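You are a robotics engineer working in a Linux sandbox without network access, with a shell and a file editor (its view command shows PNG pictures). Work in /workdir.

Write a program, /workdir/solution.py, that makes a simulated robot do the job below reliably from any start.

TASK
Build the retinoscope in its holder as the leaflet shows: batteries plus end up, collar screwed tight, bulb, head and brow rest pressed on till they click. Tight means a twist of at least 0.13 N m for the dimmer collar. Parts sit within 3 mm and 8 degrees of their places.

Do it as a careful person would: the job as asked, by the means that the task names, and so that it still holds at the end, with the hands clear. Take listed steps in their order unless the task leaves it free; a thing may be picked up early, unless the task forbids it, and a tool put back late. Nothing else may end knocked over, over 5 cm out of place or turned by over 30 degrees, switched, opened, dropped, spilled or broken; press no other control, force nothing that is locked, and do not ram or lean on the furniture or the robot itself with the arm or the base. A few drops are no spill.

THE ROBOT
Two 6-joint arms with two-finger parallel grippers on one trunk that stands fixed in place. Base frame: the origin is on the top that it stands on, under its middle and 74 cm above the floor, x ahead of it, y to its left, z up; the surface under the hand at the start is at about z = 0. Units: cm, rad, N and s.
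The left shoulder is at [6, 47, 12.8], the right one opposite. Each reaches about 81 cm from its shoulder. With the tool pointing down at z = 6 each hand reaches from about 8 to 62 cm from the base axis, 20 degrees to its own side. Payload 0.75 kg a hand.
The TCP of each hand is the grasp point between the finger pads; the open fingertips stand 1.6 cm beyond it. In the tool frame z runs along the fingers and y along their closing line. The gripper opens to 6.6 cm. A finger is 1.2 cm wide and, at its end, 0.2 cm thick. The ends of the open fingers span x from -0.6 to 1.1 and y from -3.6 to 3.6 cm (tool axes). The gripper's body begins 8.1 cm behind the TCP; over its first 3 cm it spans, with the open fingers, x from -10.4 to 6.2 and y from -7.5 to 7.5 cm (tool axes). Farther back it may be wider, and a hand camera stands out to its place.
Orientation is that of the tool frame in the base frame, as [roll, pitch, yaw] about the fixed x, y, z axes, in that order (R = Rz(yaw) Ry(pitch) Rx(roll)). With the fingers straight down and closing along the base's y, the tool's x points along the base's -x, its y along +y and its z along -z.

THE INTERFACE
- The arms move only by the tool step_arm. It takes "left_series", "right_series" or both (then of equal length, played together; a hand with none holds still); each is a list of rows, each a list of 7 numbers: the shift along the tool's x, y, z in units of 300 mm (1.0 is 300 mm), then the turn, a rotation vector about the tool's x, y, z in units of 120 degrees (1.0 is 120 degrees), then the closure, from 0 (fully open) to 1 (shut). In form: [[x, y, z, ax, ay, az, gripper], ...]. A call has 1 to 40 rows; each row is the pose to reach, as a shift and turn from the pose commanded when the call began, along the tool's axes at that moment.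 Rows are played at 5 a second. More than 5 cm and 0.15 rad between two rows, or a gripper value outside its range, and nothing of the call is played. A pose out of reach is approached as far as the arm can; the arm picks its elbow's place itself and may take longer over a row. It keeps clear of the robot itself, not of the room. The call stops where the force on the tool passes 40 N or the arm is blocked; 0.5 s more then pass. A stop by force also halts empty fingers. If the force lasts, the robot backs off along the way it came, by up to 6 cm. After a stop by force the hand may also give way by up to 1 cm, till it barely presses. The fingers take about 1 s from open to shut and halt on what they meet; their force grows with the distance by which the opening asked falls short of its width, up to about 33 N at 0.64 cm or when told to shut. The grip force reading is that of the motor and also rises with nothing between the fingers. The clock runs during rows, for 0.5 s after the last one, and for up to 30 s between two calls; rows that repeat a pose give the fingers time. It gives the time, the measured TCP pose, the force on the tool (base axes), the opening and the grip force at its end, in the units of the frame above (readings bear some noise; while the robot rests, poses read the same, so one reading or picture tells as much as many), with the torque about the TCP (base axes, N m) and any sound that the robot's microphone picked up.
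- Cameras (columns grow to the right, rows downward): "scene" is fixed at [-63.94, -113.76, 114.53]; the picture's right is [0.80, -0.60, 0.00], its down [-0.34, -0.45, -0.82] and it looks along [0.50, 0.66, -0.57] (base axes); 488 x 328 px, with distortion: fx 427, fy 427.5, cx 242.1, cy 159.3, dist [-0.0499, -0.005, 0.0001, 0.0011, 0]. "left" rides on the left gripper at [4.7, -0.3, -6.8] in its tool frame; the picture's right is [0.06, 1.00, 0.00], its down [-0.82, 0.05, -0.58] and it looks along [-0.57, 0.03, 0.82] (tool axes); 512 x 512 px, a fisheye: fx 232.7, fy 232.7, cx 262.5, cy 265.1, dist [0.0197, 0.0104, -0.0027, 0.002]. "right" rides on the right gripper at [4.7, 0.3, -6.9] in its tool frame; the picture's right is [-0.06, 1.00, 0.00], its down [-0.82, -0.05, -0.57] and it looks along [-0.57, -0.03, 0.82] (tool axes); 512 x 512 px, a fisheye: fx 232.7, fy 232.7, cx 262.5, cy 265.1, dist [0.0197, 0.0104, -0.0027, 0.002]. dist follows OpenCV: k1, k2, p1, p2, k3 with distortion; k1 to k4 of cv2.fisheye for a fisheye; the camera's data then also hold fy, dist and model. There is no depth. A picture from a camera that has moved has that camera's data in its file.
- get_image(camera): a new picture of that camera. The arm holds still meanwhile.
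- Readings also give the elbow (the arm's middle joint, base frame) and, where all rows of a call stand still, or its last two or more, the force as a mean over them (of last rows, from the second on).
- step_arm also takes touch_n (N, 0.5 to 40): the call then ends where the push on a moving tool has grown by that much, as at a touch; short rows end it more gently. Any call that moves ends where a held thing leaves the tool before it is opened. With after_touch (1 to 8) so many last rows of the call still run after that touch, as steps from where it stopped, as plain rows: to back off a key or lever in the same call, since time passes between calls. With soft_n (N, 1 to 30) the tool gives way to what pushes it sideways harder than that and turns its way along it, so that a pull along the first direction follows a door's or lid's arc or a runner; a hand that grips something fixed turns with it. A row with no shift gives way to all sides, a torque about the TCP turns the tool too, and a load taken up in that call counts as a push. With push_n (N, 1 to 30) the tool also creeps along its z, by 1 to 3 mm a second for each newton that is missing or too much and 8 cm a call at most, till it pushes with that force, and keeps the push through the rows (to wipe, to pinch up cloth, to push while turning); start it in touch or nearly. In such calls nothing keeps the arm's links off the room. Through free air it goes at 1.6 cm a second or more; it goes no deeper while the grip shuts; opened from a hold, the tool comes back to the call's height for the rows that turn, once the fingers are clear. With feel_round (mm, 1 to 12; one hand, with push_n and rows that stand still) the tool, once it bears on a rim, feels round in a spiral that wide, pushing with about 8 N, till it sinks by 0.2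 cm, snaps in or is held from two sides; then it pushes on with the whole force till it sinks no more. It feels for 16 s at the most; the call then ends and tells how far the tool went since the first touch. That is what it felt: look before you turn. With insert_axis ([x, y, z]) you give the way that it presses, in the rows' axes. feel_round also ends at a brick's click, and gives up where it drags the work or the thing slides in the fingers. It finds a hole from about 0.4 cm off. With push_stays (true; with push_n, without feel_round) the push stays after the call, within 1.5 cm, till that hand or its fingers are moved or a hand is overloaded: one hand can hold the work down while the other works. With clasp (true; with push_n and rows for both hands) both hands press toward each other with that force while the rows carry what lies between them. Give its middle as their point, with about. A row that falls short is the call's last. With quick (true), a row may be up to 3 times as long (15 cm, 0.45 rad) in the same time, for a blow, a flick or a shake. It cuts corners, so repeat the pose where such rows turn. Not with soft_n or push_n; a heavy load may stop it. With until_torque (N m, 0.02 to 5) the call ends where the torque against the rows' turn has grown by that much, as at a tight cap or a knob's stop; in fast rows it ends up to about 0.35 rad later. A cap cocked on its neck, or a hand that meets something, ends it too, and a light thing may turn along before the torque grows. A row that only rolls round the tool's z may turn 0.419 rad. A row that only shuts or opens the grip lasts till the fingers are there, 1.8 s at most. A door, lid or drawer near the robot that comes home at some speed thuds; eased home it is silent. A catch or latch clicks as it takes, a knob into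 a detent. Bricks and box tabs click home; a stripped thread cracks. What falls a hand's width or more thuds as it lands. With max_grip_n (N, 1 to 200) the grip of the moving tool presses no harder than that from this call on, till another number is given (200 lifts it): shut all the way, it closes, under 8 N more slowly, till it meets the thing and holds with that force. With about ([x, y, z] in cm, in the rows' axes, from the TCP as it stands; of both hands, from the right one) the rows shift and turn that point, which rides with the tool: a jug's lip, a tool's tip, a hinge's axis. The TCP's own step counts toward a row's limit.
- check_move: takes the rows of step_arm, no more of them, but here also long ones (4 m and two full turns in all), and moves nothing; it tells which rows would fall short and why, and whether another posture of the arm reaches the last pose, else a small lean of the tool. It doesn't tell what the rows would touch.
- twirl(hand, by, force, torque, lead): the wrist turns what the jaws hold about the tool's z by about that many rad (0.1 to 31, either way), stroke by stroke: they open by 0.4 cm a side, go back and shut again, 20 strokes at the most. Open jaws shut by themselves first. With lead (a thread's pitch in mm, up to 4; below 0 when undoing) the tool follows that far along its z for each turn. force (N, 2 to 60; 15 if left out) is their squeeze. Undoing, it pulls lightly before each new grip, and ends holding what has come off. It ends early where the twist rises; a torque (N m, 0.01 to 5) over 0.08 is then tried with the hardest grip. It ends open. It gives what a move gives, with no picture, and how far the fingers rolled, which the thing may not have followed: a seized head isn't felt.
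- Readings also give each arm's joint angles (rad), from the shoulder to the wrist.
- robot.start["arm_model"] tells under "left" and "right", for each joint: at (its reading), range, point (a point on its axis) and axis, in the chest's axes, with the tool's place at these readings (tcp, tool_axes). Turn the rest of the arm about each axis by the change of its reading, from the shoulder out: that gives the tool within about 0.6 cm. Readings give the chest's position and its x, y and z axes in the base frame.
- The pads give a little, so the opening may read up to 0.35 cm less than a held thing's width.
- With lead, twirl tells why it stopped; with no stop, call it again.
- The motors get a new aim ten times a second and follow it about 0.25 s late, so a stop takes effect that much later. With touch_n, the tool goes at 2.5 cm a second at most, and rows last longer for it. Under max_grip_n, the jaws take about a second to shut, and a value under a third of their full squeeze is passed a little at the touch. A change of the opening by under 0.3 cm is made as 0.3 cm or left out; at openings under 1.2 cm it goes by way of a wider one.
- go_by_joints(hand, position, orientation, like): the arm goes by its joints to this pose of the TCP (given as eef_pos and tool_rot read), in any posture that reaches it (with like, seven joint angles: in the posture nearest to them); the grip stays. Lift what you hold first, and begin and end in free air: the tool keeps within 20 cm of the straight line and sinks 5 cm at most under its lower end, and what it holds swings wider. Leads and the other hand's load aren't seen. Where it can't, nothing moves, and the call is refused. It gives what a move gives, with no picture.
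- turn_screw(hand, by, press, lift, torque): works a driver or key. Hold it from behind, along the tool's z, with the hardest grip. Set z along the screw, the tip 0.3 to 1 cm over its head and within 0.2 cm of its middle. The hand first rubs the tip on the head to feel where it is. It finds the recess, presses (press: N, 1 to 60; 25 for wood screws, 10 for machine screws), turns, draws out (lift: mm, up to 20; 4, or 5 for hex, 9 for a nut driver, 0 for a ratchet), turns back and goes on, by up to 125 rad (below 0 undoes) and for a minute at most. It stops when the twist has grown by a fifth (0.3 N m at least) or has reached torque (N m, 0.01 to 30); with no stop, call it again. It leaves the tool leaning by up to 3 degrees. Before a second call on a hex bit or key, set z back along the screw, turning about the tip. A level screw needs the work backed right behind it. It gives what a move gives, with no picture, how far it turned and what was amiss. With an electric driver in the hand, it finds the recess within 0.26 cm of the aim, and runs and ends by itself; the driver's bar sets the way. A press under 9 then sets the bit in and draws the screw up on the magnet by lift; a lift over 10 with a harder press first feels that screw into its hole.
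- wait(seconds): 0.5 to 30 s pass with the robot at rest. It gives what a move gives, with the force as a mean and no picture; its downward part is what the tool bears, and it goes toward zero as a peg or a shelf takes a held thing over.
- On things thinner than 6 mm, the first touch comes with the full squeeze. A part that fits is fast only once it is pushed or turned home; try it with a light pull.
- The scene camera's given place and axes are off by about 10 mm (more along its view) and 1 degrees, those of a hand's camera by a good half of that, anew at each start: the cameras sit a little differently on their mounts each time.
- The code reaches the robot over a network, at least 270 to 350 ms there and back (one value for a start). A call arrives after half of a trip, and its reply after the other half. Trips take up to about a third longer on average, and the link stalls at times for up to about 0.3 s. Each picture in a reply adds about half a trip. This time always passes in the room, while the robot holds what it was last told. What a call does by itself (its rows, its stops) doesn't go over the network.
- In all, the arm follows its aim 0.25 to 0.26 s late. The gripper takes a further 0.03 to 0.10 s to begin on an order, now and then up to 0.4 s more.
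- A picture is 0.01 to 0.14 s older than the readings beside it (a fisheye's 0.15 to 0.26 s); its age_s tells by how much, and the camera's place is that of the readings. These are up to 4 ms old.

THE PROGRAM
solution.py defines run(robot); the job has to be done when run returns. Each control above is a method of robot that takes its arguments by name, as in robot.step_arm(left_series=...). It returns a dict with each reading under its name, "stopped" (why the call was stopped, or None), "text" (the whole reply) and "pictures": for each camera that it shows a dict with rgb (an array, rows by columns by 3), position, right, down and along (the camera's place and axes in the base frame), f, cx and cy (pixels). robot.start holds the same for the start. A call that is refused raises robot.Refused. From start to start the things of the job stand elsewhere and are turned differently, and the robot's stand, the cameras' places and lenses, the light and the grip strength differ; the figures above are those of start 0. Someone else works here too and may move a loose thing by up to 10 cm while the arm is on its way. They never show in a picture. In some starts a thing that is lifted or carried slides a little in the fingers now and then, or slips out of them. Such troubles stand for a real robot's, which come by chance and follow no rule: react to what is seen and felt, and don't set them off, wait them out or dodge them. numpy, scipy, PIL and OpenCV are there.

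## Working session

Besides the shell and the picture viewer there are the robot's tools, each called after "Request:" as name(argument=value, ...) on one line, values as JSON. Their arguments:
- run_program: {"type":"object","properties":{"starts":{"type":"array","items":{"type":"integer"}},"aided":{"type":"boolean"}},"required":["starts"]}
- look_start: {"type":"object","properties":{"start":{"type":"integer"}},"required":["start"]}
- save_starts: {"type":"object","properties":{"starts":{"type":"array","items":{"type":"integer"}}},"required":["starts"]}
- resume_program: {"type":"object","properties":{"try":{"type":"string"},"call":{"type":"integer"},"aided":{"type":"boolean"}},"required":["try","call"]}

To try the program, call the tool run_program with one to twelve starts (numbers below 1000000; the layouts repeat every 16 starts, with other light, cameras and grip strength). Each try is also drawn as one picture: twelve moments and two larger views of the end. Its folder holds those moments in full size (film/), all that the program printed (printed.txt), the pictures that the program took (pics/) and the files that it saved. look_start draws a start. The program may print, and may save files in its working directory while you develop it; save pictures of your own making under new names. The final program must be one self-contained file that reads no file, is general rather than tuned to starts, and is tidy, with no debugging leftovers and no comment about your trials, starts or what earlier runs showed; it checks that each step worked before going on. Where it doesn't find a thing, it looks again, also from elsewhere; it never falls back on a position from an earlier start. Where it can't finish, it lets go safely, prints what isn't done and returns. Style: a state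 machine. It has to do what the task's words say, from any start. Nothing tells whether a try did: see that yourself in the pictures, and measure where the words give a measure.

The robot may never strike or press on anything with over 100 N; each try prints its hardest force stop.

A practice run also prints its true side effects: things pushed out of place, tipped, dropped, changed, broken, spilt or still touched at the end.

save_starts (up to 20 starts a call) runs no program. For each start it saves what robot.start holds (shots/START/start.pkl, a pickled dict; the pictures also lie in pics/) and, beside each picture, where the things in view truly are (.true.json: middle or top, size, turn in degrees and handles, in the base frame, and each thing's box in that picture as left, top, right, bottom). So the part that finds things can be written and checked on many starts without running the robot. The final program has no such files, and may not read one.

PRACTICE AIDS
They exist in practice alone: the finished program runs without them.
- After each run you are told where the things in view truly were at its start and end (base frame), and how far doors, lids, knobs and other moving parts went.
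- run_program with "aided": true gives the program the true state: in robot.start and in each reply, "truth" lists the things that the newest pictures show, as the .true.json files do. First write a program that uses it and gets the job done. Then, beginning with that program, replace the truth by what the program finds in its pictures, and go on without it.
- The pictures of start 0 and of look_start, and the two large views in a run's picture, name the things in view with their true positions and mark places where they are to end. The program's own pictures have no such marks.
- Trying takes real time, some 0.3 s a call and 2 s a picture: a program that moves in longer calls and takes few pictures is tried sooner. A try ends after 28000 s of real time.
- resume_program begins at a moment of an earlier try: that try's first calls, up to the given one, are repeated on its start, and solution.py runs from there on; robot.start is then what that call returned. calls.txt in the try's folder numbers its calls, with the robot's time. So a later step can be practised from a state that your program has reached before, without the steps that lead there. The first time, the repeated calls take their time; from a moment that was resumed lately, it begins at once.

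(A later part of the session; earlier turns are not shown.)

```bash
cd /workdir; cat exp/lab4.py
```

```text
import pickle, time, traceback
np.set_printoptions(linewidth=200, suppress=True, precision=2)
NAMES={'handle':'pe handle','battery':'battery','sleeve':'sleeve','collar':'collar','bulb':'bulb','head':'head','brow rest':'brow'}
def V(a,n=2): return '['+' '.join('%.*f'%(n,x) for x in a)+']'
def said(r):
    t=r['text'].split('truth')[0]
    t=' | '.join(l for l in t.split('\n') if l and not l.startswith(('left_','right_','chest','clock','left joints','right joints','stops so')))
    return t.replace('; the commanded pose is now the measured one','').replace(' tool went since the first touch',' went').replace('stopped in row','stop').replace('it sank and bears again, or is held from two sides','sank')
class Spy:
    def __init__(s,robot): s.r=robot; s.start=robot.start; s.Refused=robot.Refused; s.truth={}; s.pics=[]; s.tell(robot.start); s.clock=0; s.last=None; s.prev=None; s.n=0
    def tell(s,r):
        T=r.get('truth') or []
        for n in {o['name'] for o in T}: s.truth[n]=[o for o in T if o['name']==n]
    def __getattr__(s,n):
        def f(**k):
            try: r=getattr(s.r,n)(**k)
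            except s.Refused as e:
                print('REFUSED',e,[np.array(v[:2]).round(3) for a,v in k.items() if a.endswith('series')],s.prev,''.join(traceback.format_stack()[-6:-1])); raise
            s.tell(r); s.clock=r.get('clock',s.clock); s.n+=1
            if n=='get_image': s.last=r.get('truth')
            else:
                s.prev={a:b for a,b in r.items() if a.startswith(('left_','right_'))}
                if said(r): print('      ~%.0f'%s.clock,{a:b for a,b in k.items() if not a.endswith('series') and a!='insert_axis'} or '',said(r)[:200])
            return r
        return f
    def versus(s,b):
        O=[o for o in s.last or [] if NAMES.get(b.kind,b.kind) in o['name']]; me='%s %s y%d t%.0f'%(b.kind,V(b.centre,1),heading_of(b.T[:3,0]),angle(b.axis,EZ))
        if not O: return me
        o=min(O,key=lambda o:np.linalg.norm(b.centre-o['centre'])); return me+' /y%d t%d err %s'%(o['yaw'],o['tilt'],V(b.centre-o['centre']-s.gauge))
    gauge=0
def legtext(l):
    P=l.part.T@l.grasp; Q=l.goal@l.grasp; f=lambda T:'%d/%d'%(heading_of(cross(T[:3,1],EZ)),np.degrees(np.arctan2(-T[2,0],-T[2,2])))
    return '%s %s->%s w%.1f c%.1f %s'%(l.hand.name[0],f(P),f(Q),l.width,l.cost,'final' if l.final else 'stage t%d %s'%(angle(l.goal[:3,2],EZ),V(l.goal[:2,3],0)))+' tight'*(l.play<1)
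LAST={}
def summed(f):
    def g(*a): r=f(*a); LAST['lead']+=r; return r
    return g
lens_lead,end_lead=summed(lens_lead),summed(end_lead)
base_best=Search.best
def best(s,*a): r=base_best(s,*a); LAST['best']=(r.share,r.fill); return r
Search.best=best
class Lab(Job):
    tag=''
    def shoot(s,h):
        v=super().shoot(h)
        v.rec=dict(v.picture,tag=s.tag,hand=h.name,tool=h.reading.copy(),q=h.q.copy(),width=h.width,truth=s.robot.last,force=h.force,mount=h.mount,T=v.T.copy(),scene=[(b.kind,b.T.copy()) for b in s.scene],clock=s.robot.clock,flaws=h.flaws.copy(),load=s.scene.index(h.load) if h.load in s.scene else None)
        v.rec['before']=(v.rec['T'],v.rec['scene']); s.robot.pics.append(v.rec); s.views=getattr(s,'views',[])[-1:]+[v]
        return v
    def keep(s,views):
        for v in views: v.rec['T']=v.T.copy(); v.rec['mount']=v.hand.mount; v.rec['scene']=[(b.kind,b.T.copy()) for b in s.scene]; v.rec['target']=s.scene.index(s.part) if s.part in s.scene else None
    def look(s,h,bodies=(),*a,**k):
        shown=[h.load]*bool(h.load)+list(bodies); before=[b.T.copy() for b in shown]; t0=h.T
        v=super().look(h,bodies,*a,**k); s.keep([v])
        print('  #%d %s arm %.2f/%.1f marks'%(len(s.robot.pics)-1,h.name[0],*gap(t0,h.T)),V([share_of(b,[v]) for b in s.marks]),'w%.2f'%h.width)
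        for b,T in list(zip(shown,before))[:2]: print('     mv %.2f/%.1f'%(np.linalg.norm(b.centre-carry(T,b.middle)),gap(T,b.T)[1]),'sup %d %.2f'%support([g for g in v.edges if g.body is b]),s.robot.versus(b))
        return v
    def look_at_stack(s,*a,**k):
        v=super().look_at_stack(*a,**k); print('     height %.2f rise %.2f'%(s.height(),s.part.T[2,3]-s.height())); return v
    def find_marks(s,W,afresh):
        r=super().find_marks(W,afresh); s.keep(W); print('  marks afresh',afresh,r)
        if not r: return r
        o=s.robot.truth.get('handle holder')
        if o: s.robot.gauge=s.holder.centre-o[0]['centre']
        print('  marks',*[V(b.centre,1)+' y%d'%heading_of(b.T[:3,0]) for b in s.marks],'gauge',s.robot.gauge); return r
    def find_parts(s,W,kinds):
        super().find_parts(W,kinds); s.keep(W); print('  parts',*['%s %s t%d %.2f |'%(b.kind,V(b.centre,1),angle(b.axis,EZ),b.share) for b in s.loose])
    def inspect(s,part):
        r=super().inspect(part); s.keep(s.views); print('  found %.2f %.2f'%LAST['best'] if r else '  not found %.2f %.2f'%LAST['best'],s.robot.versus(part)); return r
    def refit(s,part,v):
        T=part.T; r=super().refit(part,v); s.keep([v]); print('     refit %.2f/%.1f'%gap(T,part.T),'%.2f'%r,s.robot.versus(part)); return r
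    def route(s,h,q):
        t=time.time(); p=super().route(h,q); t=time.time()-t
        if t>2.5: print('  route %.0fs n%d'%(t,len(p)),V(s.rooms(h,p)[1].min(1),1))
        return p
    def missing(s,W,parts):
        r=super().missing(W,parts)
        if r: print('  GONE',*[b.kind for b in r])
        return r
    def choose_leg(s):
        l=super().choose_leg(); print('  leg',legtext(l)); return l
    def find_mounted(s,part,W):
        r=super().find_mounted(part,W); s.keep(W); print('  mounted %.2f z%.2f aside %.2f'%(r,s.height(),np.linalg.norm(part.T[:2,3]-s.holder.T[:2,3])),s.robot.versus(part)); return r
    def weigh_facing(s,part,W,w):
        T=part.T; LAST['lead']=0; super().weigh_facing(part,W,w); print('  facing %+.2f sum %.2f%s'%(LAST['lead'],part.lead,' FLIPPED'*(T is not part.T)),s.robot.versus(part))
    def battery_shows(s,W):
        r=super().battery_shows(W); print('  battery shows',r); return r
    def sticks_out(s,b,W):
        r=super().sticks_out(b,W); print('  sticks out',r); return r
    def setback(s,why,state):
        print('!! SETBACK',end=' '); return super().setback(why,state)
def state(name):
    def f(s):
        s.tag=name+' '+s.kind; print('== %s t%.0f call %d'%(s.tag,s.robot.clock,s.robot.n)); return getattr(Job,name)(s)
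    setattr(Lab,name,f)
for n in 'search locate pick carry set_down insert withdraw check screw straighten press recover'.split(): state(n)
def traced(name,text):
    base=getattr(Hand,name)
    def f(h,*a,**k):
        r=base(h,*a,**k); t=text(h,*a,**k)
        if t: print('    ',name,t+' BLOCKED'*(r is False))
        return r
    setattr(Hand,name,f)
base_approach,base_glide=Hand.approach,Hand.glide
def off(h,T,p): return '%s %.1f'%(V(carry(h.T,p)-carry(T,p)),gap(h.T,T)[1])
traced('approach',lambda h,T,back,point,*a:off(h,T,point))
traced('glide',lambda h,T,step=0.25,**k:'' if 'rest' in k else off(h,T,np.zeros(3))+' F'+V(h.force,0))
traced('wiggle',lambda h,T,point,deg:V((carry(h.T,point)-carry(T,point)*[1,1,0]))+' F%.0f w%.2f'%(h.force[2],h.width))
traced('bear',lambda h,T,point,force,**k:V(carry(h.T,point))+' F'+V(h.force,0)+' M'+V(h.torque)+' w%.2f'%h.width)
traced('roll',lambda h,by,step,**k:'%.2f %s q%.2f M%.2f w%.2f'%(by,V(h.T[:3,3]),h.q[5],h.torque[2],h.width) if by>0 else '')
def run(robot):
    s=Lab(Spy(robot))
    try: s.work(); s.leave(); print('END t%.0f'%s.robot.clock)
    except Exception as e: print('CRASH',traceback.format_exc()[-1500:])
    finally:
        [pickle.dump(s.robot.pics[k:k+40],open('pics%02d.pkl'%(k//40),'wb')) for k in range(0,len(s.robot.pics),40)]; print(' '*3000)
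```

```bash
cd /workdir; cat > dev/strip.py <<'EOF'
"""strip.py size ncols RUN_start:first-last ...: the program's own pictures in these ranges of numbers"""
import sys,glob,numpy as np,cv2
S,N=int(sys.argv[1]),int(sys.argv[2]); rows=[]
for item in sys.argv[3:]:
    d,r=item.split(':'); a,b=map(int,r.split('-')); ims=[]
    for f in sorted(glob.glob(f'runs/{d}/pics/*.png')):
        n=f.split('/')[-1]
        if 'scene' in n or not a<=int(n[:3])<=b: continue
        c=cv2.resize(cv2.imread(f)[90:420,95:425][::-1,::-1],(S,S),interpolation=cv2.INTER_AREA)
        cv2.putText(c,d[-4:]+'.'+n[:5],(2,11),0,0.38,(0,0,255),1,cv2.LINE_AA); ims.append(c)
    ims+=[np.zeros((S,S,3),np.uint8)]*(-len(ims)%N)
    rows+=[np.hstack(ims[k:k+N]) for k in range(0,len(ims),N)]
cv2.imwrite('tmp/m.png',np.vstack(rows)); print(np.vstack(rows).shape)
EOF
python dev/strip.py 130 10 037_start1021:228-294 037_start1022:132-205 037_start1026:25-75 037_start1026:222-299
```

```text
(910, 1300, 3)
```

View /workdir/tmp/m.png

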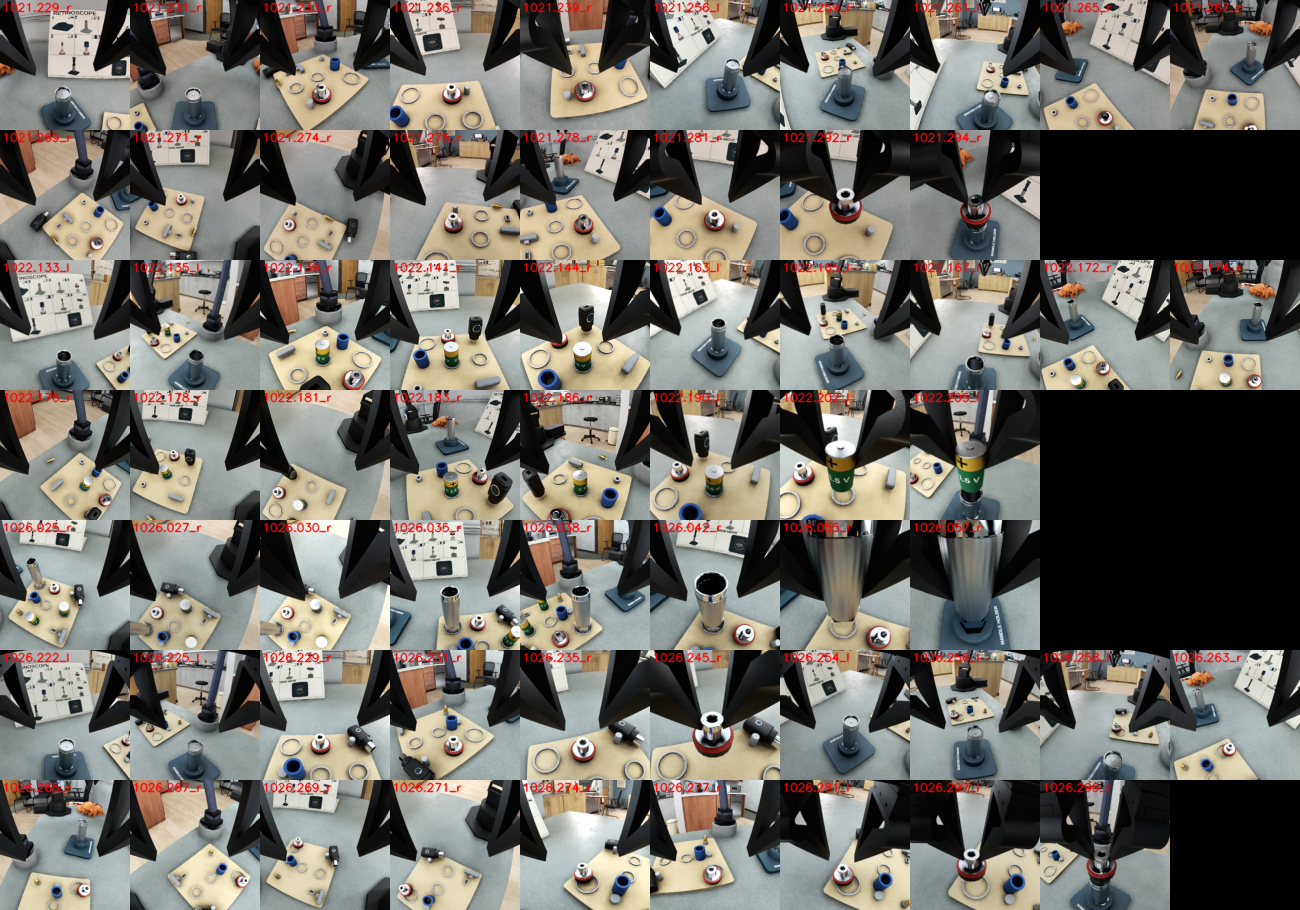

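```bash
cd /workdir; cat src/e_plan.py
```

```text
# ---------------------------------------------------------------- planning

# Where pads may bear on a part: from and to along its axis, and its width across y and x (one for a round place).
GRIPS = {'handle': [(5.0, 10.8, (3.2,))], 'battery': [(2.0, 4.8, (2.6,))], 'sleeve': [(0.0, 3.0, (2.8,))],
         'collar': [(1.5, 3.0, (1.7,)), (0.0, 1.2, (3.84,))], 'bulb': [(1.0, 2.4, (1.16,))],
         'head': [(3.0, 6.8, (2.45, 3.0))], 'brow rest': [(0.7, 1.7, (1.4, 4.4))]}
LENGTHS = {'battery': 5.0, 'sleeve': 3.0, 'brow rest': 1.8}     # of the parts that may be taken end to end when they lie
# How a part may be put down to be taken anew, as turns about its x and y, and the risk that it then falls or rolls.
STANCES = {'handle': [(0, 0, 0), (0, 90, 4)], 'battery': [(0, 0, 0), (90, 0, 1.5)], 'sleeve': [(0, 0, 0), (90, 0, 1.5)],
           'collar': [(0, 0, 0), (120, 0, 2)], 'bulb': [(90, 0, 0)], 'brow rest': [(90, 0, 0), (-90, 0, 0), (0, 0, 4)],
           'head': [(92, 0, 0), (-90, 0, 0), (0, 90, 0), (0, -90, 0), (0, 0, 3)]}
# Spots of the table that both hands reach; a part is put down on one only if it is seen to be free.
STAGES = [(28, -3), (29, -14), (30, 8), (27, -25), (8, -4), (29, 18), (16, -32), (10, 18)]
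HOVER, REGRASP, STUCK = 6.0, 2.5, 60.0

FINGER_SKIN = np.vstack([FINGERS[1][0].skin(0.55), FINGERS[1][1].skin(1.3)])
BULK_SKIN = np.vstack([s.skin(spacing) for s, spacing in zip(PALM + [LENS_BLOCK], (1.7, 2.4, 1.7, 1.3))])
TIP_SKIN = FINGER_SKIN[FINGER_SKIN[:, 2] > -0.5]
BULK_CORNERS = np.vstack([s.corners for s in PALM + [LENS_BLOCK]])
HAND_CORNERS = np.vstack([BULK_CORNERS, block((0,), (-5, 5), (-4, 1))])


def finger_points(widths, points=FINGER_SKIN):
    right = points + np.asarray(widths, float)[:, None, None] * EY / 2
    return np.concatenate([right, right * [1, -1, 1]], 1)


def raised(poses, height):
    poses = poses.copy()
    poses[..., 2, 3] += height
    return poses


def room_for(points, bodies, within=3.0):
    """For each set of points, how far it stays from the table and the bodies."""
    flat = points.reshape(-1, 3)
    return np.min([flat[:, 2]] + [b.distance(flat, within) for b in bodies], axis=0).reshape(points.shape[:-1]).min(-1)


def above_table(tools, widths):
    tips = spread(tools, finger_points(widths, FINGER_TIP[:4]))
    return (tips[..., 2].min(-1) > 0.05) & (spread(tools, BULK_CORNERS)[..., 2].min(-1) > 0.6)


def arm_points(hand, q):
    """Points along the middle of the upper arm and the forearm."""
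    _, (shoulder, _, elbow, wrist, _, _), _ = hand.chain(q)
    s = np.linspace(0, 1, 9)[:, None]
    return np.vstack([shoulder + s * (elbow - shoulder), elbow + s * (wrist - elbow)])


def own_room(tools, arms):
    """How far the hand stays from the middle of its forearm; the thicker upper arm counts as nearer."""
    def least(points, line):
        return np.linalg.norm(spread(tools, points)[..., None, :] - line[..., None, :, :], axis=-1).min((-1, -2))
    return np.minimum(least(PALM[2].corners, arms[..., 9:, :]), least(HAND_CORNERS, arms[..., :9, :]) - 2.4)


def resting(kind, R, x, y, floor=0.0):
    """The part turned by R, with its middle over x, y, standing on floor."""
    body = Body(kind)
    middle = R @ body.middle
    return pose([x - middle[0], y - middle[1], floor - (body.corners @ R[2]).min()], R)


def grasps(kind, T):
    """Tool poses in the part's frame that pinch it from above as it is at T, with their widths and costs."""
    upright = abs(T[2, 2]) > 0.9 and kind != 'brow rest'
    level = heading_of(T[2]) if abs(T[2, 2]) < 0.998 else 0.0
    poses, spans, costs = [np.zeros((0, 4, 4))], [], []
    for low, high, widths in GRIPS[kind]:
        heights = np.r_[np.linspace(high - 0.2, max(low + 0.3, high - 2.1), 4), [low + 0.8] * (high - low > 5)]
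        depths = (0.3, 0.75, 1.1) if upright else (0.3, 0.7, 1.0, 1.15, 1.28, 1.4)
        height, depth = (a.reshape(-1, 1) for a in np.meshgrid(heights, depths))
        line = np.arange(low, high, 0.05)[:, None] * EZ
        for k, heading in enumerate(level + np.arange(0, 360, 15) if len(widths) == 1 else (0, 90, 180, 270)):
            for lean in range(-180, 180, 10 if upright else 5):
                R = tool_axes(heading, lean)
                if abs(T[2, :3] @ R[:, 1]) < (0.15 if len(widths) == 1 else 0.4) and T[2, :3] @ R[:, 2] < -0.62:
                    places = height * EZ - 0.33 * R[:, 0] - depth * R[:, 2]
                    x, _, z = np.moveaxis((line - places[:, None]) @ R, -1, 0)
                    contact = 0.05 * ((z < 1.55) & (z > -1.0) & (abs(x - 0.33) < 0.48 + 0.25 * (1.6 - z))).sum(1)
                    poses.append(np.array([pose(p, R) for p in places]))
                    spans += [widths[k % len(widths)]] * len(places)
                    costs += list(1.5 * dearth(contact, 0.5, 1.9) + 0.2 * depth[:, 0])
    if kind in LENGTHS and abs(T[2, 2]) < 0.35:
        for side, lean, depth in itertools.product((1, -1), range(-50, 51, 10), (0.3, 0.7, 1.0, 1.15)):
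            down = about(EZ, level + lean) @ -EX
            R = np.c_[cross(side * EZ, down), side * EZ, down]
            poses.append([pose(LENGTHS[kind] / 2 * EZ - 0.33 * R[:, 0] - depth * down, R)])
            spans, costs = spans + [LENGTHS[kind]], costs + [2 + 0.2 * depth]
    keep = np.isfinite(costs)
    return np.concatenate(poses)[keep], np.array(spans)[keep], np.array(costs)[keep]


class Leg:
    """One carry of a part by one hand: the grasps and goals that there are, and the best of them."""

    def __init__(self, hand, part, start, choices, goals, entry, others, tight):
        self.hand, self.part, self.start, self.goals, self.others = hand, part, start, goals, others
        self.final, self.held = entry > 0, hand.load is part and start is part.T
        self.play, self.least = (0.6, -0.08) if tight else (1.3, 0.05)
        poses, widths, costs = choices
        if not self.held:
            picks = start @ poses
            costs = costs + hand.strain(picks) + hand.strain(raised(picks, 4)) / 2 + 1.5 * (1 + picks[:, 2, 2])
            keep = np.isfinite(costs + hand.strain(picks @ pose([0, 0, -HOVER]))) & above_table(picks, widths)
            poses, widths, costs = poses[keep], widths[keep], costs[keep]
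        self.poses, self.widths = poses, widths
        places = goals @ poses[:, None]
        self.costs = costs[:, None] + hand.strain(places) + hand.strain(raised(places, entry + 2.5)) / 2
        self.costs += 4 * (1 + places[..., 2, 2]) + 1.5 * self.final * dearth(-places[..., 2, 0], -1.1, 0.3)
        self.costs[(abs(places[..., 2, 1]) > 0.2) | (places[..., 2, 2] > -0.3)] = np.inf
        self.cost = self.costs.min(initial=np.inf)

    def ends(self, grasps, goals):
        return np.concatenate([self.start @ self.poses[grasps], self.goals[goals] @ self.poses[grasps]])

    def tip_cost(self, grasps, goals):
        """What it costs that the fingertips come close to the part's own steps or to other things."""
        widths, tools = self.widths[grasps], self.ends(grasps, goals)
        own = spread(self.poses[grasps], finger_points(widths + 0.5, TIP_SKIN))
        own = Body(self.part.kind, pose()).distance(own.reshape(-1, 3), 0.3).reshape(len(grasps), -1).min(1)
        points = np.concatenate([finger_points(widths + play, TIP_SKIN) for play in (0, self.play)], 1)
        room = room_for(spread(tools, np.tile(points, (2, 1, 1))), self.others, 0.3).reshape(2, -1)
        return dearth(own, 0.1, 0.24) + dearth(room[0], self.least, 0.3), dearth(room[1], self.least, 0.3)

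    def hand_cost(self, grasps, goals):
        """What it costs that the rest of the hand and the arm come close to things, at the two ends and near them."""
        costs = []
        for tool, backs in zip(self.ends(grasps, goals), ((1.5, 3.5, HOVER), ())):
            fingers, arm = finger_points(self.widths[grasps] + self.play)[0], arm_points(self.hand, self.hand.solve(tool))
            way = np.array([raised(tool, 1.5), raised(tool, 4)] + [tool @ pose([0, 0, -back]) for back in backs])
            costs.append(dearth(room_for(carry(tool, fingers[fingers[:, 2] < -0.5]), self.others, 0.6), self.least + 0.1, 0.6)
                         + dearth(room_for(carry(tool, BULK_SKIN), self.others, 1.6), 0.6, 1.6)
                         + dearth(room_for(spread(way, np.vstack([fingers, BULK_SKIN])), self.others, 0.6).min(), self.least, 0.6)
                         + dearth(min(own_room(tool, arm), room_for(arm[3:], self.others, 7)), 4, 6))
        return costs

    def choose(self, bound):
        """Try the cheapest grasps against the things around, till the best one is known or costs more than bound."""
        picked, placed = np.zeros(len(self.costs), int), np.zeros(self.costs.shape, int)
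        for _ in range(120):
            if not self.cost < bound:
                break
            goals = self.costs.argmin(1)
            best = self.costs[np.arange(len(goals)), goals]
            order = np.argsort(best)[:(best < bound).sum()]
            level = placed[order, goals[order]]
            if level[0] == 2:
                self.grasp, self.width, self.goal = self.poses[order[0]], self.widths[order[0]], self.goals[goals[order[0]]]
                return self.cost
            batch, test = (order[:1], self.hand_cost) if level[0] else (order[level == 0][:250], self.tip_cost)
            at_start, at_goal = test(batch, goals[batch])
            at_start = np.where(self.held, 0, at_start)
            self.costs[batch] += np.where(picked[batch] <= level[0], at_start, 0)[:, None]
            self.costs[batch, goals[batch]] += at_goal
            picked[batch], placed[batch, goals[batch]] = np.maximum(picked[batch], level[0] + 1), level[0] + 1
            if level[0] and not np.isfinite(at_start):
                self.costs[(abs(self.poses - self.poses[batch]).max((1, 2)) < 0.5)
                           & (abs(self.poses - self.poses[batch])[:, :3, :3].max((1, 2)) < 0.01)] = np.inf
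            elif not level[0]:
                self.costs[batch[np.isinf(at_goal)]] = np.inf
                self.costs[batch] += np.where(placed[batch] == 0, at_goal[:, None], 0)
                placed[batch] = np.maximum(placed[batch], 1)
            self.cost = self.costs.min()
        return np.inf


def cheapest(legs, bound=STUCK):
    best = None
    for leg in sorted(legs, key=lambda leg: leg.cost):
        if leg.choose(bound) < bound:
            best, bound = leg, leg.cost
    return best


def stagings(part, others, hands):
    """Sets of poses in which the part could be put down on the bare table, with the risk of that."""
    def effort(T):
        return sum(np.linalg.norm(hand.shoulder - T[:3, 3]) for hand in hands)

    points = np.vstack([part.corners[::3], (part.corners[::3] + part.middle) / 2])
    stances = [(about(EX, rx) @ about(EY, ry), risk) for rx, ry, risk in STANCES[part.kind]]
    for R, risk in stances + [(part.T[:3, :3], 15)]:
        for yaw in [0] if R[2, 2] > 0.999 and FOLDS.get(part.kind) != 1 else range(0, 360, 30):
            poses = [resting(part.kind, about(EZ, yaw) @ R, x, y) for x, y in STAGES]
            poses = [T for T in poses if min(b.distance(carry(T, points)).min() for b in others) > 2.3]
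            for T in poses[:2] + sorted(poses[2:], key=effort)[:1]:
                yield twins(part.kind, T, keyed=False), risk


def plan(hands, part, goals, entry, others, direct=True, tight=False):
    """The next leg on the part's way to one of the goals: direct, or to the table for a better grasp."""
    takers = [h for h in hands if h.load is part]
    if takers:
        choices = inv(takers[0].hold)[None], np.array([takers[0].width + 0.15]), np.zeros(1)
    else:
        takers, choices = hands, grasps(part.kind, part.T)
    best = cheapest([Leg(h, part, part.T, choices, goals, entry, others, tight) for h in takers if direct])
    bound = best.cost if best else np.inf
    if bound < REGRASP + 1.5:
        return best
    options, known = [], {}
    for stage, risk in stagings(part, others, takers):
        firsts = [Leg(h, part, part.T, choices, stage, 0, others, tight) for h in takers]
        if np.isfinite(min(leg.cost for leg in firsts)):
            attitude = tuple(stage[0][2, :3].round(2))
            if attitude not in known:
                known[attitude] = grasps(part.kind, stage[0])
            seconds = [Leg(h, part, stage[0], known[attitude], goals, entry, others, False) for h in hands]
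            stuck = STUCK + angle(stage[0][:3, 2], EZ)
            least = risk + min(leg.cost for leg in firsts) / 2 + min(stuck, *(leg.cost for leg in seconds))
            options.append((least, len(options), risk, firsts, seconds, stuck))
    tried = 0
    for least, _, risk, firsts, seconds, stuck in sorted(options):
        if least + REGRASP > bound or bound < STUCK and tried > 5 or tried > 20:
            break
        first = cheapest(firsts)
        if first:
            second, tried = cheapest(seconds), tried + 1
            total = REGRASP + risk + first.cost / 2 + (second.cost if second else stuck)
            if total < bound:
                best, bound = first, total
    return best or (None if tight else plan(hands, part, goals, entry, others, direct, True))
```

```bash
cd /workdir; sed -n 1,290p src/ca_find.py
```

```text
# ---------------------------------------------------------------- finding things

# How a thing can rest, as turns about its x and y.
RESTS = {'board': [(0, 0)], 'holder': [(0, 0)], 'handle': [(0, 0), (0, 90), (180, 0)],
         'battery': [(0, 0), (90, 0), (180, 0)], 'sleeve': [(0, 0), (90, 0)],
         'collar': [(0, 0), (120, 0), (180, 0)], 'bulb': [(0, 0), (90, 0)],
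         'head': [(0, 0), (92, 0), (-90, 0), (0, 90), (0, -90), (180, 0)], 'brow rest': [(0, 0), (90, 0), (-90, 0), (180, 0)]}
TWO_FACED = ('head', 'brow rest')
FOLDS = {'handle': 6, 'head': 1, 'brow rest': 1, 'board': 1, 'holder': 1}
TELLING = np.float32([0.65 if name in METALS else 1 for name in COLOURS])[:, None]
UPENDED = pose([0, 0, 3], about(EX, 180))      # the sleeve is alike at both ends
END_FOR_END = pose(R=about(EZ, 180))
GRID = 0.5
SPOTS = np.mgrid[-5:50:GRID, -38:38:GRID].transpose(1, 2, 0)


def spread(poses, points):
    return points @ np.swapaxes(poses[..., :3, :3], -1, -2) + poses[..., None, :3, 3]


def attitudes(kind):
    return [about(EX, rx) @ about(EY, ry) for rx, ry in RESTS[kind]]


def twins(kind, T, steps=24, keyed=True):
    """The poses in which the part looks as it does at T; unless keyed, the handle counts as round."""
    count = FOLDS.get(kind, steps) if keyed or kind != 'handle' else steps
    poses = [T @ pose(R=about(EZ, 360 * k / count)) for k in range(count)]
    return np.array(poses + [P @ UPENDED for P in poses if kind == 'sleeve'])


def marks_of(scene):
    return [b for b in scene if b.kind in ('board', 'holder')]


def floor_at(points, marks):
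    """The height of the table, the board or the holder's plate under the points."""
    floor = np.zeros(points.shape[:-1])
    for mark in marks:
        size = mark.solids[0].corners.max(0)
        over = (abs(carry(inv(mark.T), points)[..., :2]) < size[:2]).all(-1)
        floor = np.where(over, np.maximum(floor, size[2]), floor)
    return floor


def clearance(kind, poses, marks):
    """How far a thing at these poses is above what lies under it."""
    corners = spread(poses, Body(kind).corners[::2])
    return (corners[..., 2] - floor_at(corners, marks)).min(-1)


def laid_flat(kind, T, marks):
    """The pose next to T in which the thing rests flat on what is under it, if there is one."""
    ups = [P[2] for R in attitudes(kind) for P in twins(kind, pose(R=R), 72)[:, :3, :3]]
    up = T[:3, :3] @ max(ups, key=lambda u: u @ T[2, :3])
    level = turned(T, swing(up, EZ), Body(kind, T).centre)
    height = clearance(kind, level, marks)
    return shifted(level, -height * EZ) if angle(up, EZ) < 9 and abs(height) < 0.4 else None


class Evidence:
    """At half size: what a view shows beyond the known scene, and which paints would explain it."""

    def __init__(self, view, scene):
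        self.view, self.size = view, len(view.rgb) // 2
        pixels = 2.0 * np.mgrid[:self.size, :self.size].T + 0.5
        tone = tones(view.sample(view.rgb, pixels)).reshape(-1, 3)
        self.matches = np.array([match(tone, span, (0.15, 0.025, 0.03)) for span in SPANS])
        self.rays = view.rays(pixels).reshape(-1, 3)
        palm = Body('palm', view.tool, PALM[:1])
        self.depth, self.paint, _ = view.cast(self.rays, scene + view.blockers + [palm])
        hand = ((self.paint == PAINT['hand']) | ~view.inside(pixels, 10).ravel()).astype(np.uint8)
        self.depth[cv2.dilate(hand.reshape(self.size, -1), np.ones((7, 7), np.uint8)).ravel() > 0] = 0
        self.depth[self.paint == PAINT['room']] = 0
        self.matches[PAINT['table']] *= self.evenness(tone[:, 0])
        self.weigh()

    def evenness(self, light):
        """How well each pixel's brightness agrees with that of the table around it; metal mirrors the table, but darker."""
        def blurred(values):
            return cv2.GaussianBlur(values.reshape(self.size, -1), (0, 0), 12).ravel()

        bare, even = self.matches[PAINT['table']] * (self.paint == PAINT['table']) * (self.depth > 0), 1.0
        for slack in (0.1, 0.25):
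            level = blurred(bare * even * light) / (blurred(bare * even) + 1e-9)
            even = np.exp(-0.5 * (np.maximum(abs(light - level) - slack, 0) / 0.12) ** 2)
        return even

    def add(self, body):
        depth, paint, owner = self.view.cast(self.rays, [body])
        front = (owner == 0) & (depth < self.depth + 0.3)
        self.depth[front], self.paint[front] = depth[front], paint[front]
        self.weigh()

    def weigh(self):
        every = np.arange(len(self.paint))
        steps = (0, 1, -1, self.size, -self.size)
        explained = [self.matches[np.roll(self.paint, k), every] for k in steps]
        self.gains = TELLING * self.matches - np.max(explained + [0.65 * self.matches[PAINT['table']]], axis=0)

    def lookup(self, points):
        """The pixel that shows each point, and whether nothing known hides it."""
        u, v = np.moveaxis(np.clip(self.view.project(points) / 2 + 0.25, 0, self.size - 1).astype(int), -1, 0)
        pixel = v * self.size + u
        return pixel, np.linalg.norm(points - self.view.centre, axis=-1) < self.depth[pixel] + 0.5


class Sighting(Body):
    """A thing as a search has placed it: the amount and share of its edges found, and how well its colours fill it."""

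    found = share = fill = merit = 0.0

    def shows(self, blurry, sharp):
        """Whether the colours agree; the least fill is given for a thing with blurry edges and for one with sharp ones."""
        return self.fill > np.interp(self.share, (0.22, 0.28), (blurry, sharp)) or self.found * self.share > 15


class Search:
    """Looks for one kind of thing in the evidence of several views."""

    def __init__(self, kind, evidence, scene):
        self.kind, self.evidence, self.scene = kind, evidence, scene
        self.marks = marks_of(scene)
        self.body, self.flat = Body(kind, pose()), kind in ('board', 'holder')
        self.rng = np.random.default_rng(1)
        triangles = np.concatenate([s.triangles for s in self.body.solids])
        normals = np.concatenate([s.normals[s.faces] for s in self.body.solids])
        paints = np.concatenate([s.paints[s.faces] for s in self.body.solids])
        areas = np.linalg.norm(cross(triangles[:, 1] - triangles[:, 0], triangles[:, 2] - triangles[:, 0]), axis=1) / 2
        picks = self.rng.permutation(np.searchsorted(np.cumsum(areas), (np.arange(900) + 0.5) / 900 * areas.sum()))
        points = (self.rng.dirichlet(np.ones(3), 900)[:, :, None] * triangles[picks]).sum(1)
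        outer = self.body.distance(points + 0.002 * normals[picks]) > 0
        self.points, self.normals, self.paints = points[outer], normals[picks][outer], paints[picks][outer]
        self.area = areas.sum() * outer.mean()

    def scores(self, poses, count=900):
        """The gain in explained pixels for each pose, and how many pixels it would cover."""
        points, normals, paints = self.points[:count], self.normals[:count], self.paints[:count]
        world, turned_normals = spread(poses, points), normals @ np.swapaxes(poses[:, :3, :3], 1, 2)
        total = np.zeros((2, len(poses)))
        for e in self.evidence:
            to = e.view.centre - world
            facing = np.einsum('...i,...i', to, turned_normals)
            row, column = np.nonzero(facing > 0)
            pixel, seen = e.lookup(world[row, column])
            size = seen * facing[row, column] / np.maximum(np.linalg.norm(to[row, column], axis=-1), 12) ** 3
            total += [np.bincount(row, w, len(poses)) for w in (size * e.gains[paints[column], pixel], size)]
        return total * self.area / len(points) * self.evidence[0].view.f[0] ** 2

    def votes(self):
        """For each spot of the table, how much more the air above it looks like this thing than that around it."""
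        size = np.ptp(self.body.corners, axis=0)
        heights = [1.0] if self.flat else np.arange(0.4 * size.min(), min(size.max(), 6) + 0.8, 0.8)
        points = np.array([np.dstack([SPOTS, np.full(SPOTS.shape[:2], z)]) for z in heights])
        total, count = 0.0, 0.7
        for e in self.evidence:
            pixel, seen = e.lookup(points)
            total, count = total + seen * e.gains[np.unique(self.paints)].max(0)[pixel], count + seen
        here, around = (np.array([cv2.GaussianBlur(level, (0, 0), reach / GRID) for level in total / count])
                        for reach in (0.25 * np.median(size), self.body.radius))
        return (here - np.maximum(around, 0) * (not self.flat)).max(0)

    def settle(self, rotations, middles):
        """Poses with these rotations and middles, kept from sinking into the floor or floating far above it."""
        poses = np.tile(np.eye(4), (len(rotations), 1, 1))
        poses[:, :3, :3], poses[:, :3, 3] = rotations, middles - rotations @ self.body.middle
        height = clearance(self.kind, poses, [] if self.flat else self.marks)
        poses[:, 2, 3] += (0 if self.flat else np.clip(height, -0.1, 0.5)) - height
        return poses

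    def climb(self, poses, rounds, count, tilt=0.1):
        """Move each pose to a better one nearby, by random steps that get smaller."""
        tilt *= not self.flat
        for scale in np.geomspace(1, 0.2, rounds):
            noise = scale * self.rng.normal(size=(len(poses), 12, 6))
            noise[:, 0] = 0
            noise[:, 1:] *= self.rng.random((len(poses), 11, 6)) < 0.6
            turns = Rotation.from_rotvec((noise[..., 3:] * [tilt, tilt, 0.2]).reshape(-1, 3)).as_matrix()
            middles = spread(poses, self.body.middle[None]) + noise[..., :3] * (0.25 + 0.08 * self.body.radius)
            tries = self.settle(turns @ np.repeat(poses[:, :3, :3], 12, 0), middles.reshape(-1, 3))
            gains = self.scores(tries, count)[0].reshape(-1, 12)
            poses = tries[12 * np.arange(len(poses)) + gains.argmax(1)]
        return poses

    def distinct(self, poses, limit, count):
        """The best poses, without near copies."""
        chosen = []
        for T in poses[np.argsort(-self.scores(poses, count)[0])]:
            if all(not self.alike(T, other) for other in chosen):
                chosen.append(T)
                if len(chosen) == limit:
                    break
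        return np.array(chosen)

    def alike(self, A, B):
        columns = [0, 2] if FOLDS.get(self.kind) == 1 else [2]
        return (np.linalg.norm(carry(A, self.body.middle) - carry(B, self.body.middle)) < 0.3 * self.body.radius
                and (A[:3, columns] * B[:3, columns]).sum(0).min() > 0.94)

    def rough(self, near=None):
        """For a few places, best first, the pose that the colours speak for most; the first place is one close to near."""
        def away(point):
            return np.linalg.norm(SPOTS - point[:2], axis=-1)

        votes = self.votes() - 0.2 * (abs(SPOTS[..., 0] - 21) > 21)
        for radius in [99] * 8 if near is None else [3] + [14] * 5:
            merits = votes if near is None else np.where(away(near) < radius, votes, -1)
            around = away(SPOTS.reshape(-1, 2)[merits.argmax()])
            odds = (np.exp((merits - merits.max()) / 0.1) * (around < self.body.radius + 1)).ravel()
            spots = SPOTS.reshape(-1, 2)[self.rng.choice(len(odds), 1200, p=odds / odds.sum())]
            rests = np.array(attitudes(self.kind))[self.rng.integers(len(RESTS[self.kind]), size=len(spots))]
            yaws = Rotation.from_rotvec(self.rng.uniform(0, 2 * np.pi, (len(spots), 1)) * EZ).as_matrix()
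            poses = self.settle(yaws @ rests, np.c_[spots, np.full(len(spots), -9.0)])
            poses = self.climb(self.distinct(poses, 20, 70), 5, 120)
            T = self.distinct(self.climb(self.distinct(poses, 6, 300), 6, 350), 1, 900)[0]
            yield T
            votes[np.minimum(away(carry(T, self.body.middle)), around + 1) < min(self.body.radius + 0.5, 3)] = -1

    def rivals(self, T):
        """Poses at the place of T in each way of resting, and those that differ from them in details only."""
        middle, poses = carry(T, self.body.middle), [T]
        for R in attitudes(self.kind):
            yaws = range(0, 360, 20) if abs(R[2, 2]) < 0.9 or self.kind in FOLDS else [0]
            tries = self.settle(np.array([about(EZ, yaw) @ R for yaw in yaws]), middle * [1, 1, -1])
            poses += list(self.climb(self.distinct(tries, 2, 200), 5, 200, tilt=0.03))
        gains = self.scores(np.array(poses))[0]
        poses = self.distinct(np.array(poses)[gains >= gains.max() - 0.45 * abs(gains.max())], 7, 900)
        flips = {'head': [about(EZ, 180)], 'brow rest': [about(EZ, 180)], 'handle': [about(EY, 180)], 'bulb': [about(EY, 180)]}
        poses = list(poses) + [turned(poses[0], poses[0][:3, :3] @ R @ poses[0][:3, :3].T, carry(poses[0], self.body.middle))
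                               for R in flips.get(self.kind, [])]
        return self.distinct(np.array(poses), 9, 900)

    def sharpen(self, T):
        """Fit the edges from T on; where the thing then lies flat, lay it exactly so."""
        body, views = Sighting(self.kind, T), [e.view for e in self.evidence]
        views = sorted(views, key=lambda v: -Edges(v, body, self.scene + [body] + v.blockers).weights.sum())[:4]
        scene = self.scene + [body]
        body.found, body.share = support(fit(views, [body], scene, [loose([body], 0.35, 7)], (6, 3, 2)))
        level = laid_flat(self.kind, body.T, self.marks)
        if level is not None:
            free, body.T = body.T, level
            flat = support(fit(views, [body], scene, [loose([body], (0.2, 0.2, 0.1), (0.1, 0.1, 5))], (4, 3, 2)))
            if flat[0] > 0.93 * body.found:
                body.found, body.share = flat
                body.T = shifted(body.T, (level[2, 3] - body.T[2, 3]) * EZ)
            else:
                body.T = free
        gain, pixels = self.scores(body.T[None])[:, 0]
        sunk = max(-clearance(self.kind, body.T, self.marks) - 0.2, 0)
        body.fill, body.merit = gain / (pixels + 50), body.found * body.share * np.exp(-1.5 * sunk) + gain / 100
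        if self.kind == 'handle':
            body.merit += 0.15 * turn_foot(body, views, scene)
        return body

    def jostled(self, body):
        """Fit again from poses close by, since a fit may stick on a highlight or a shadow."""
        for k in range(40):
            if body.share > 0.45 - 0.003 * k:
                break
            T = shifted(turned(body.T, turn(self.rng.normal(0, 0.09, 3)), body.centre), self.rng.normal(0, 0.3, 3))
            body = max(body, self.sharpen(T), key=lambda b: b.merit)
        return body

    def best(self, expected=None):
        """The thing as the views show it best, anywhere or around the pose at which it is expected."""
        tried = [] if expected is None else [self.sharpen(expected)]
        for place in self.rough(None if expected is None else carry(expected, self.body.middle)):
            tried += [self.sharpen(T) for T in self.rivals(place)]
            best = max(tried, key=lambda b: b.merit)
            if best.share > 0.36 and best.fill > 0.15 and best.found > 20:
                break
        return best if expected is None else self.jostled(best)


def tab_sides(T):
    """The brow rest's pose, and those in which its tab is on another of its long sides."""
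    return [T @ turned(pose(), about(EX, x), 1.2 * EZ) for x in (0, 90, 180, 270)]


class Patch:
    """The pixels of a view around the brow rest, to be compared with a shaded drawing of it."""

    def __init__(self, view, part, scene):
        distance = np.linalg.norm(part.centre - view.centre)
        half = 3.6 * view.f[0] / distance
        grid = np.mgrid[-half:half:0.5, -half:half:0.5].T + view.project(part.centre)
        self.view, self.shape, self.rays = view, grid.shape[:2], view.rays(grid).reshape(-1, 3)
        self.depth, paint, _ = view.cast(self.rays, scene + view.blockers)
```

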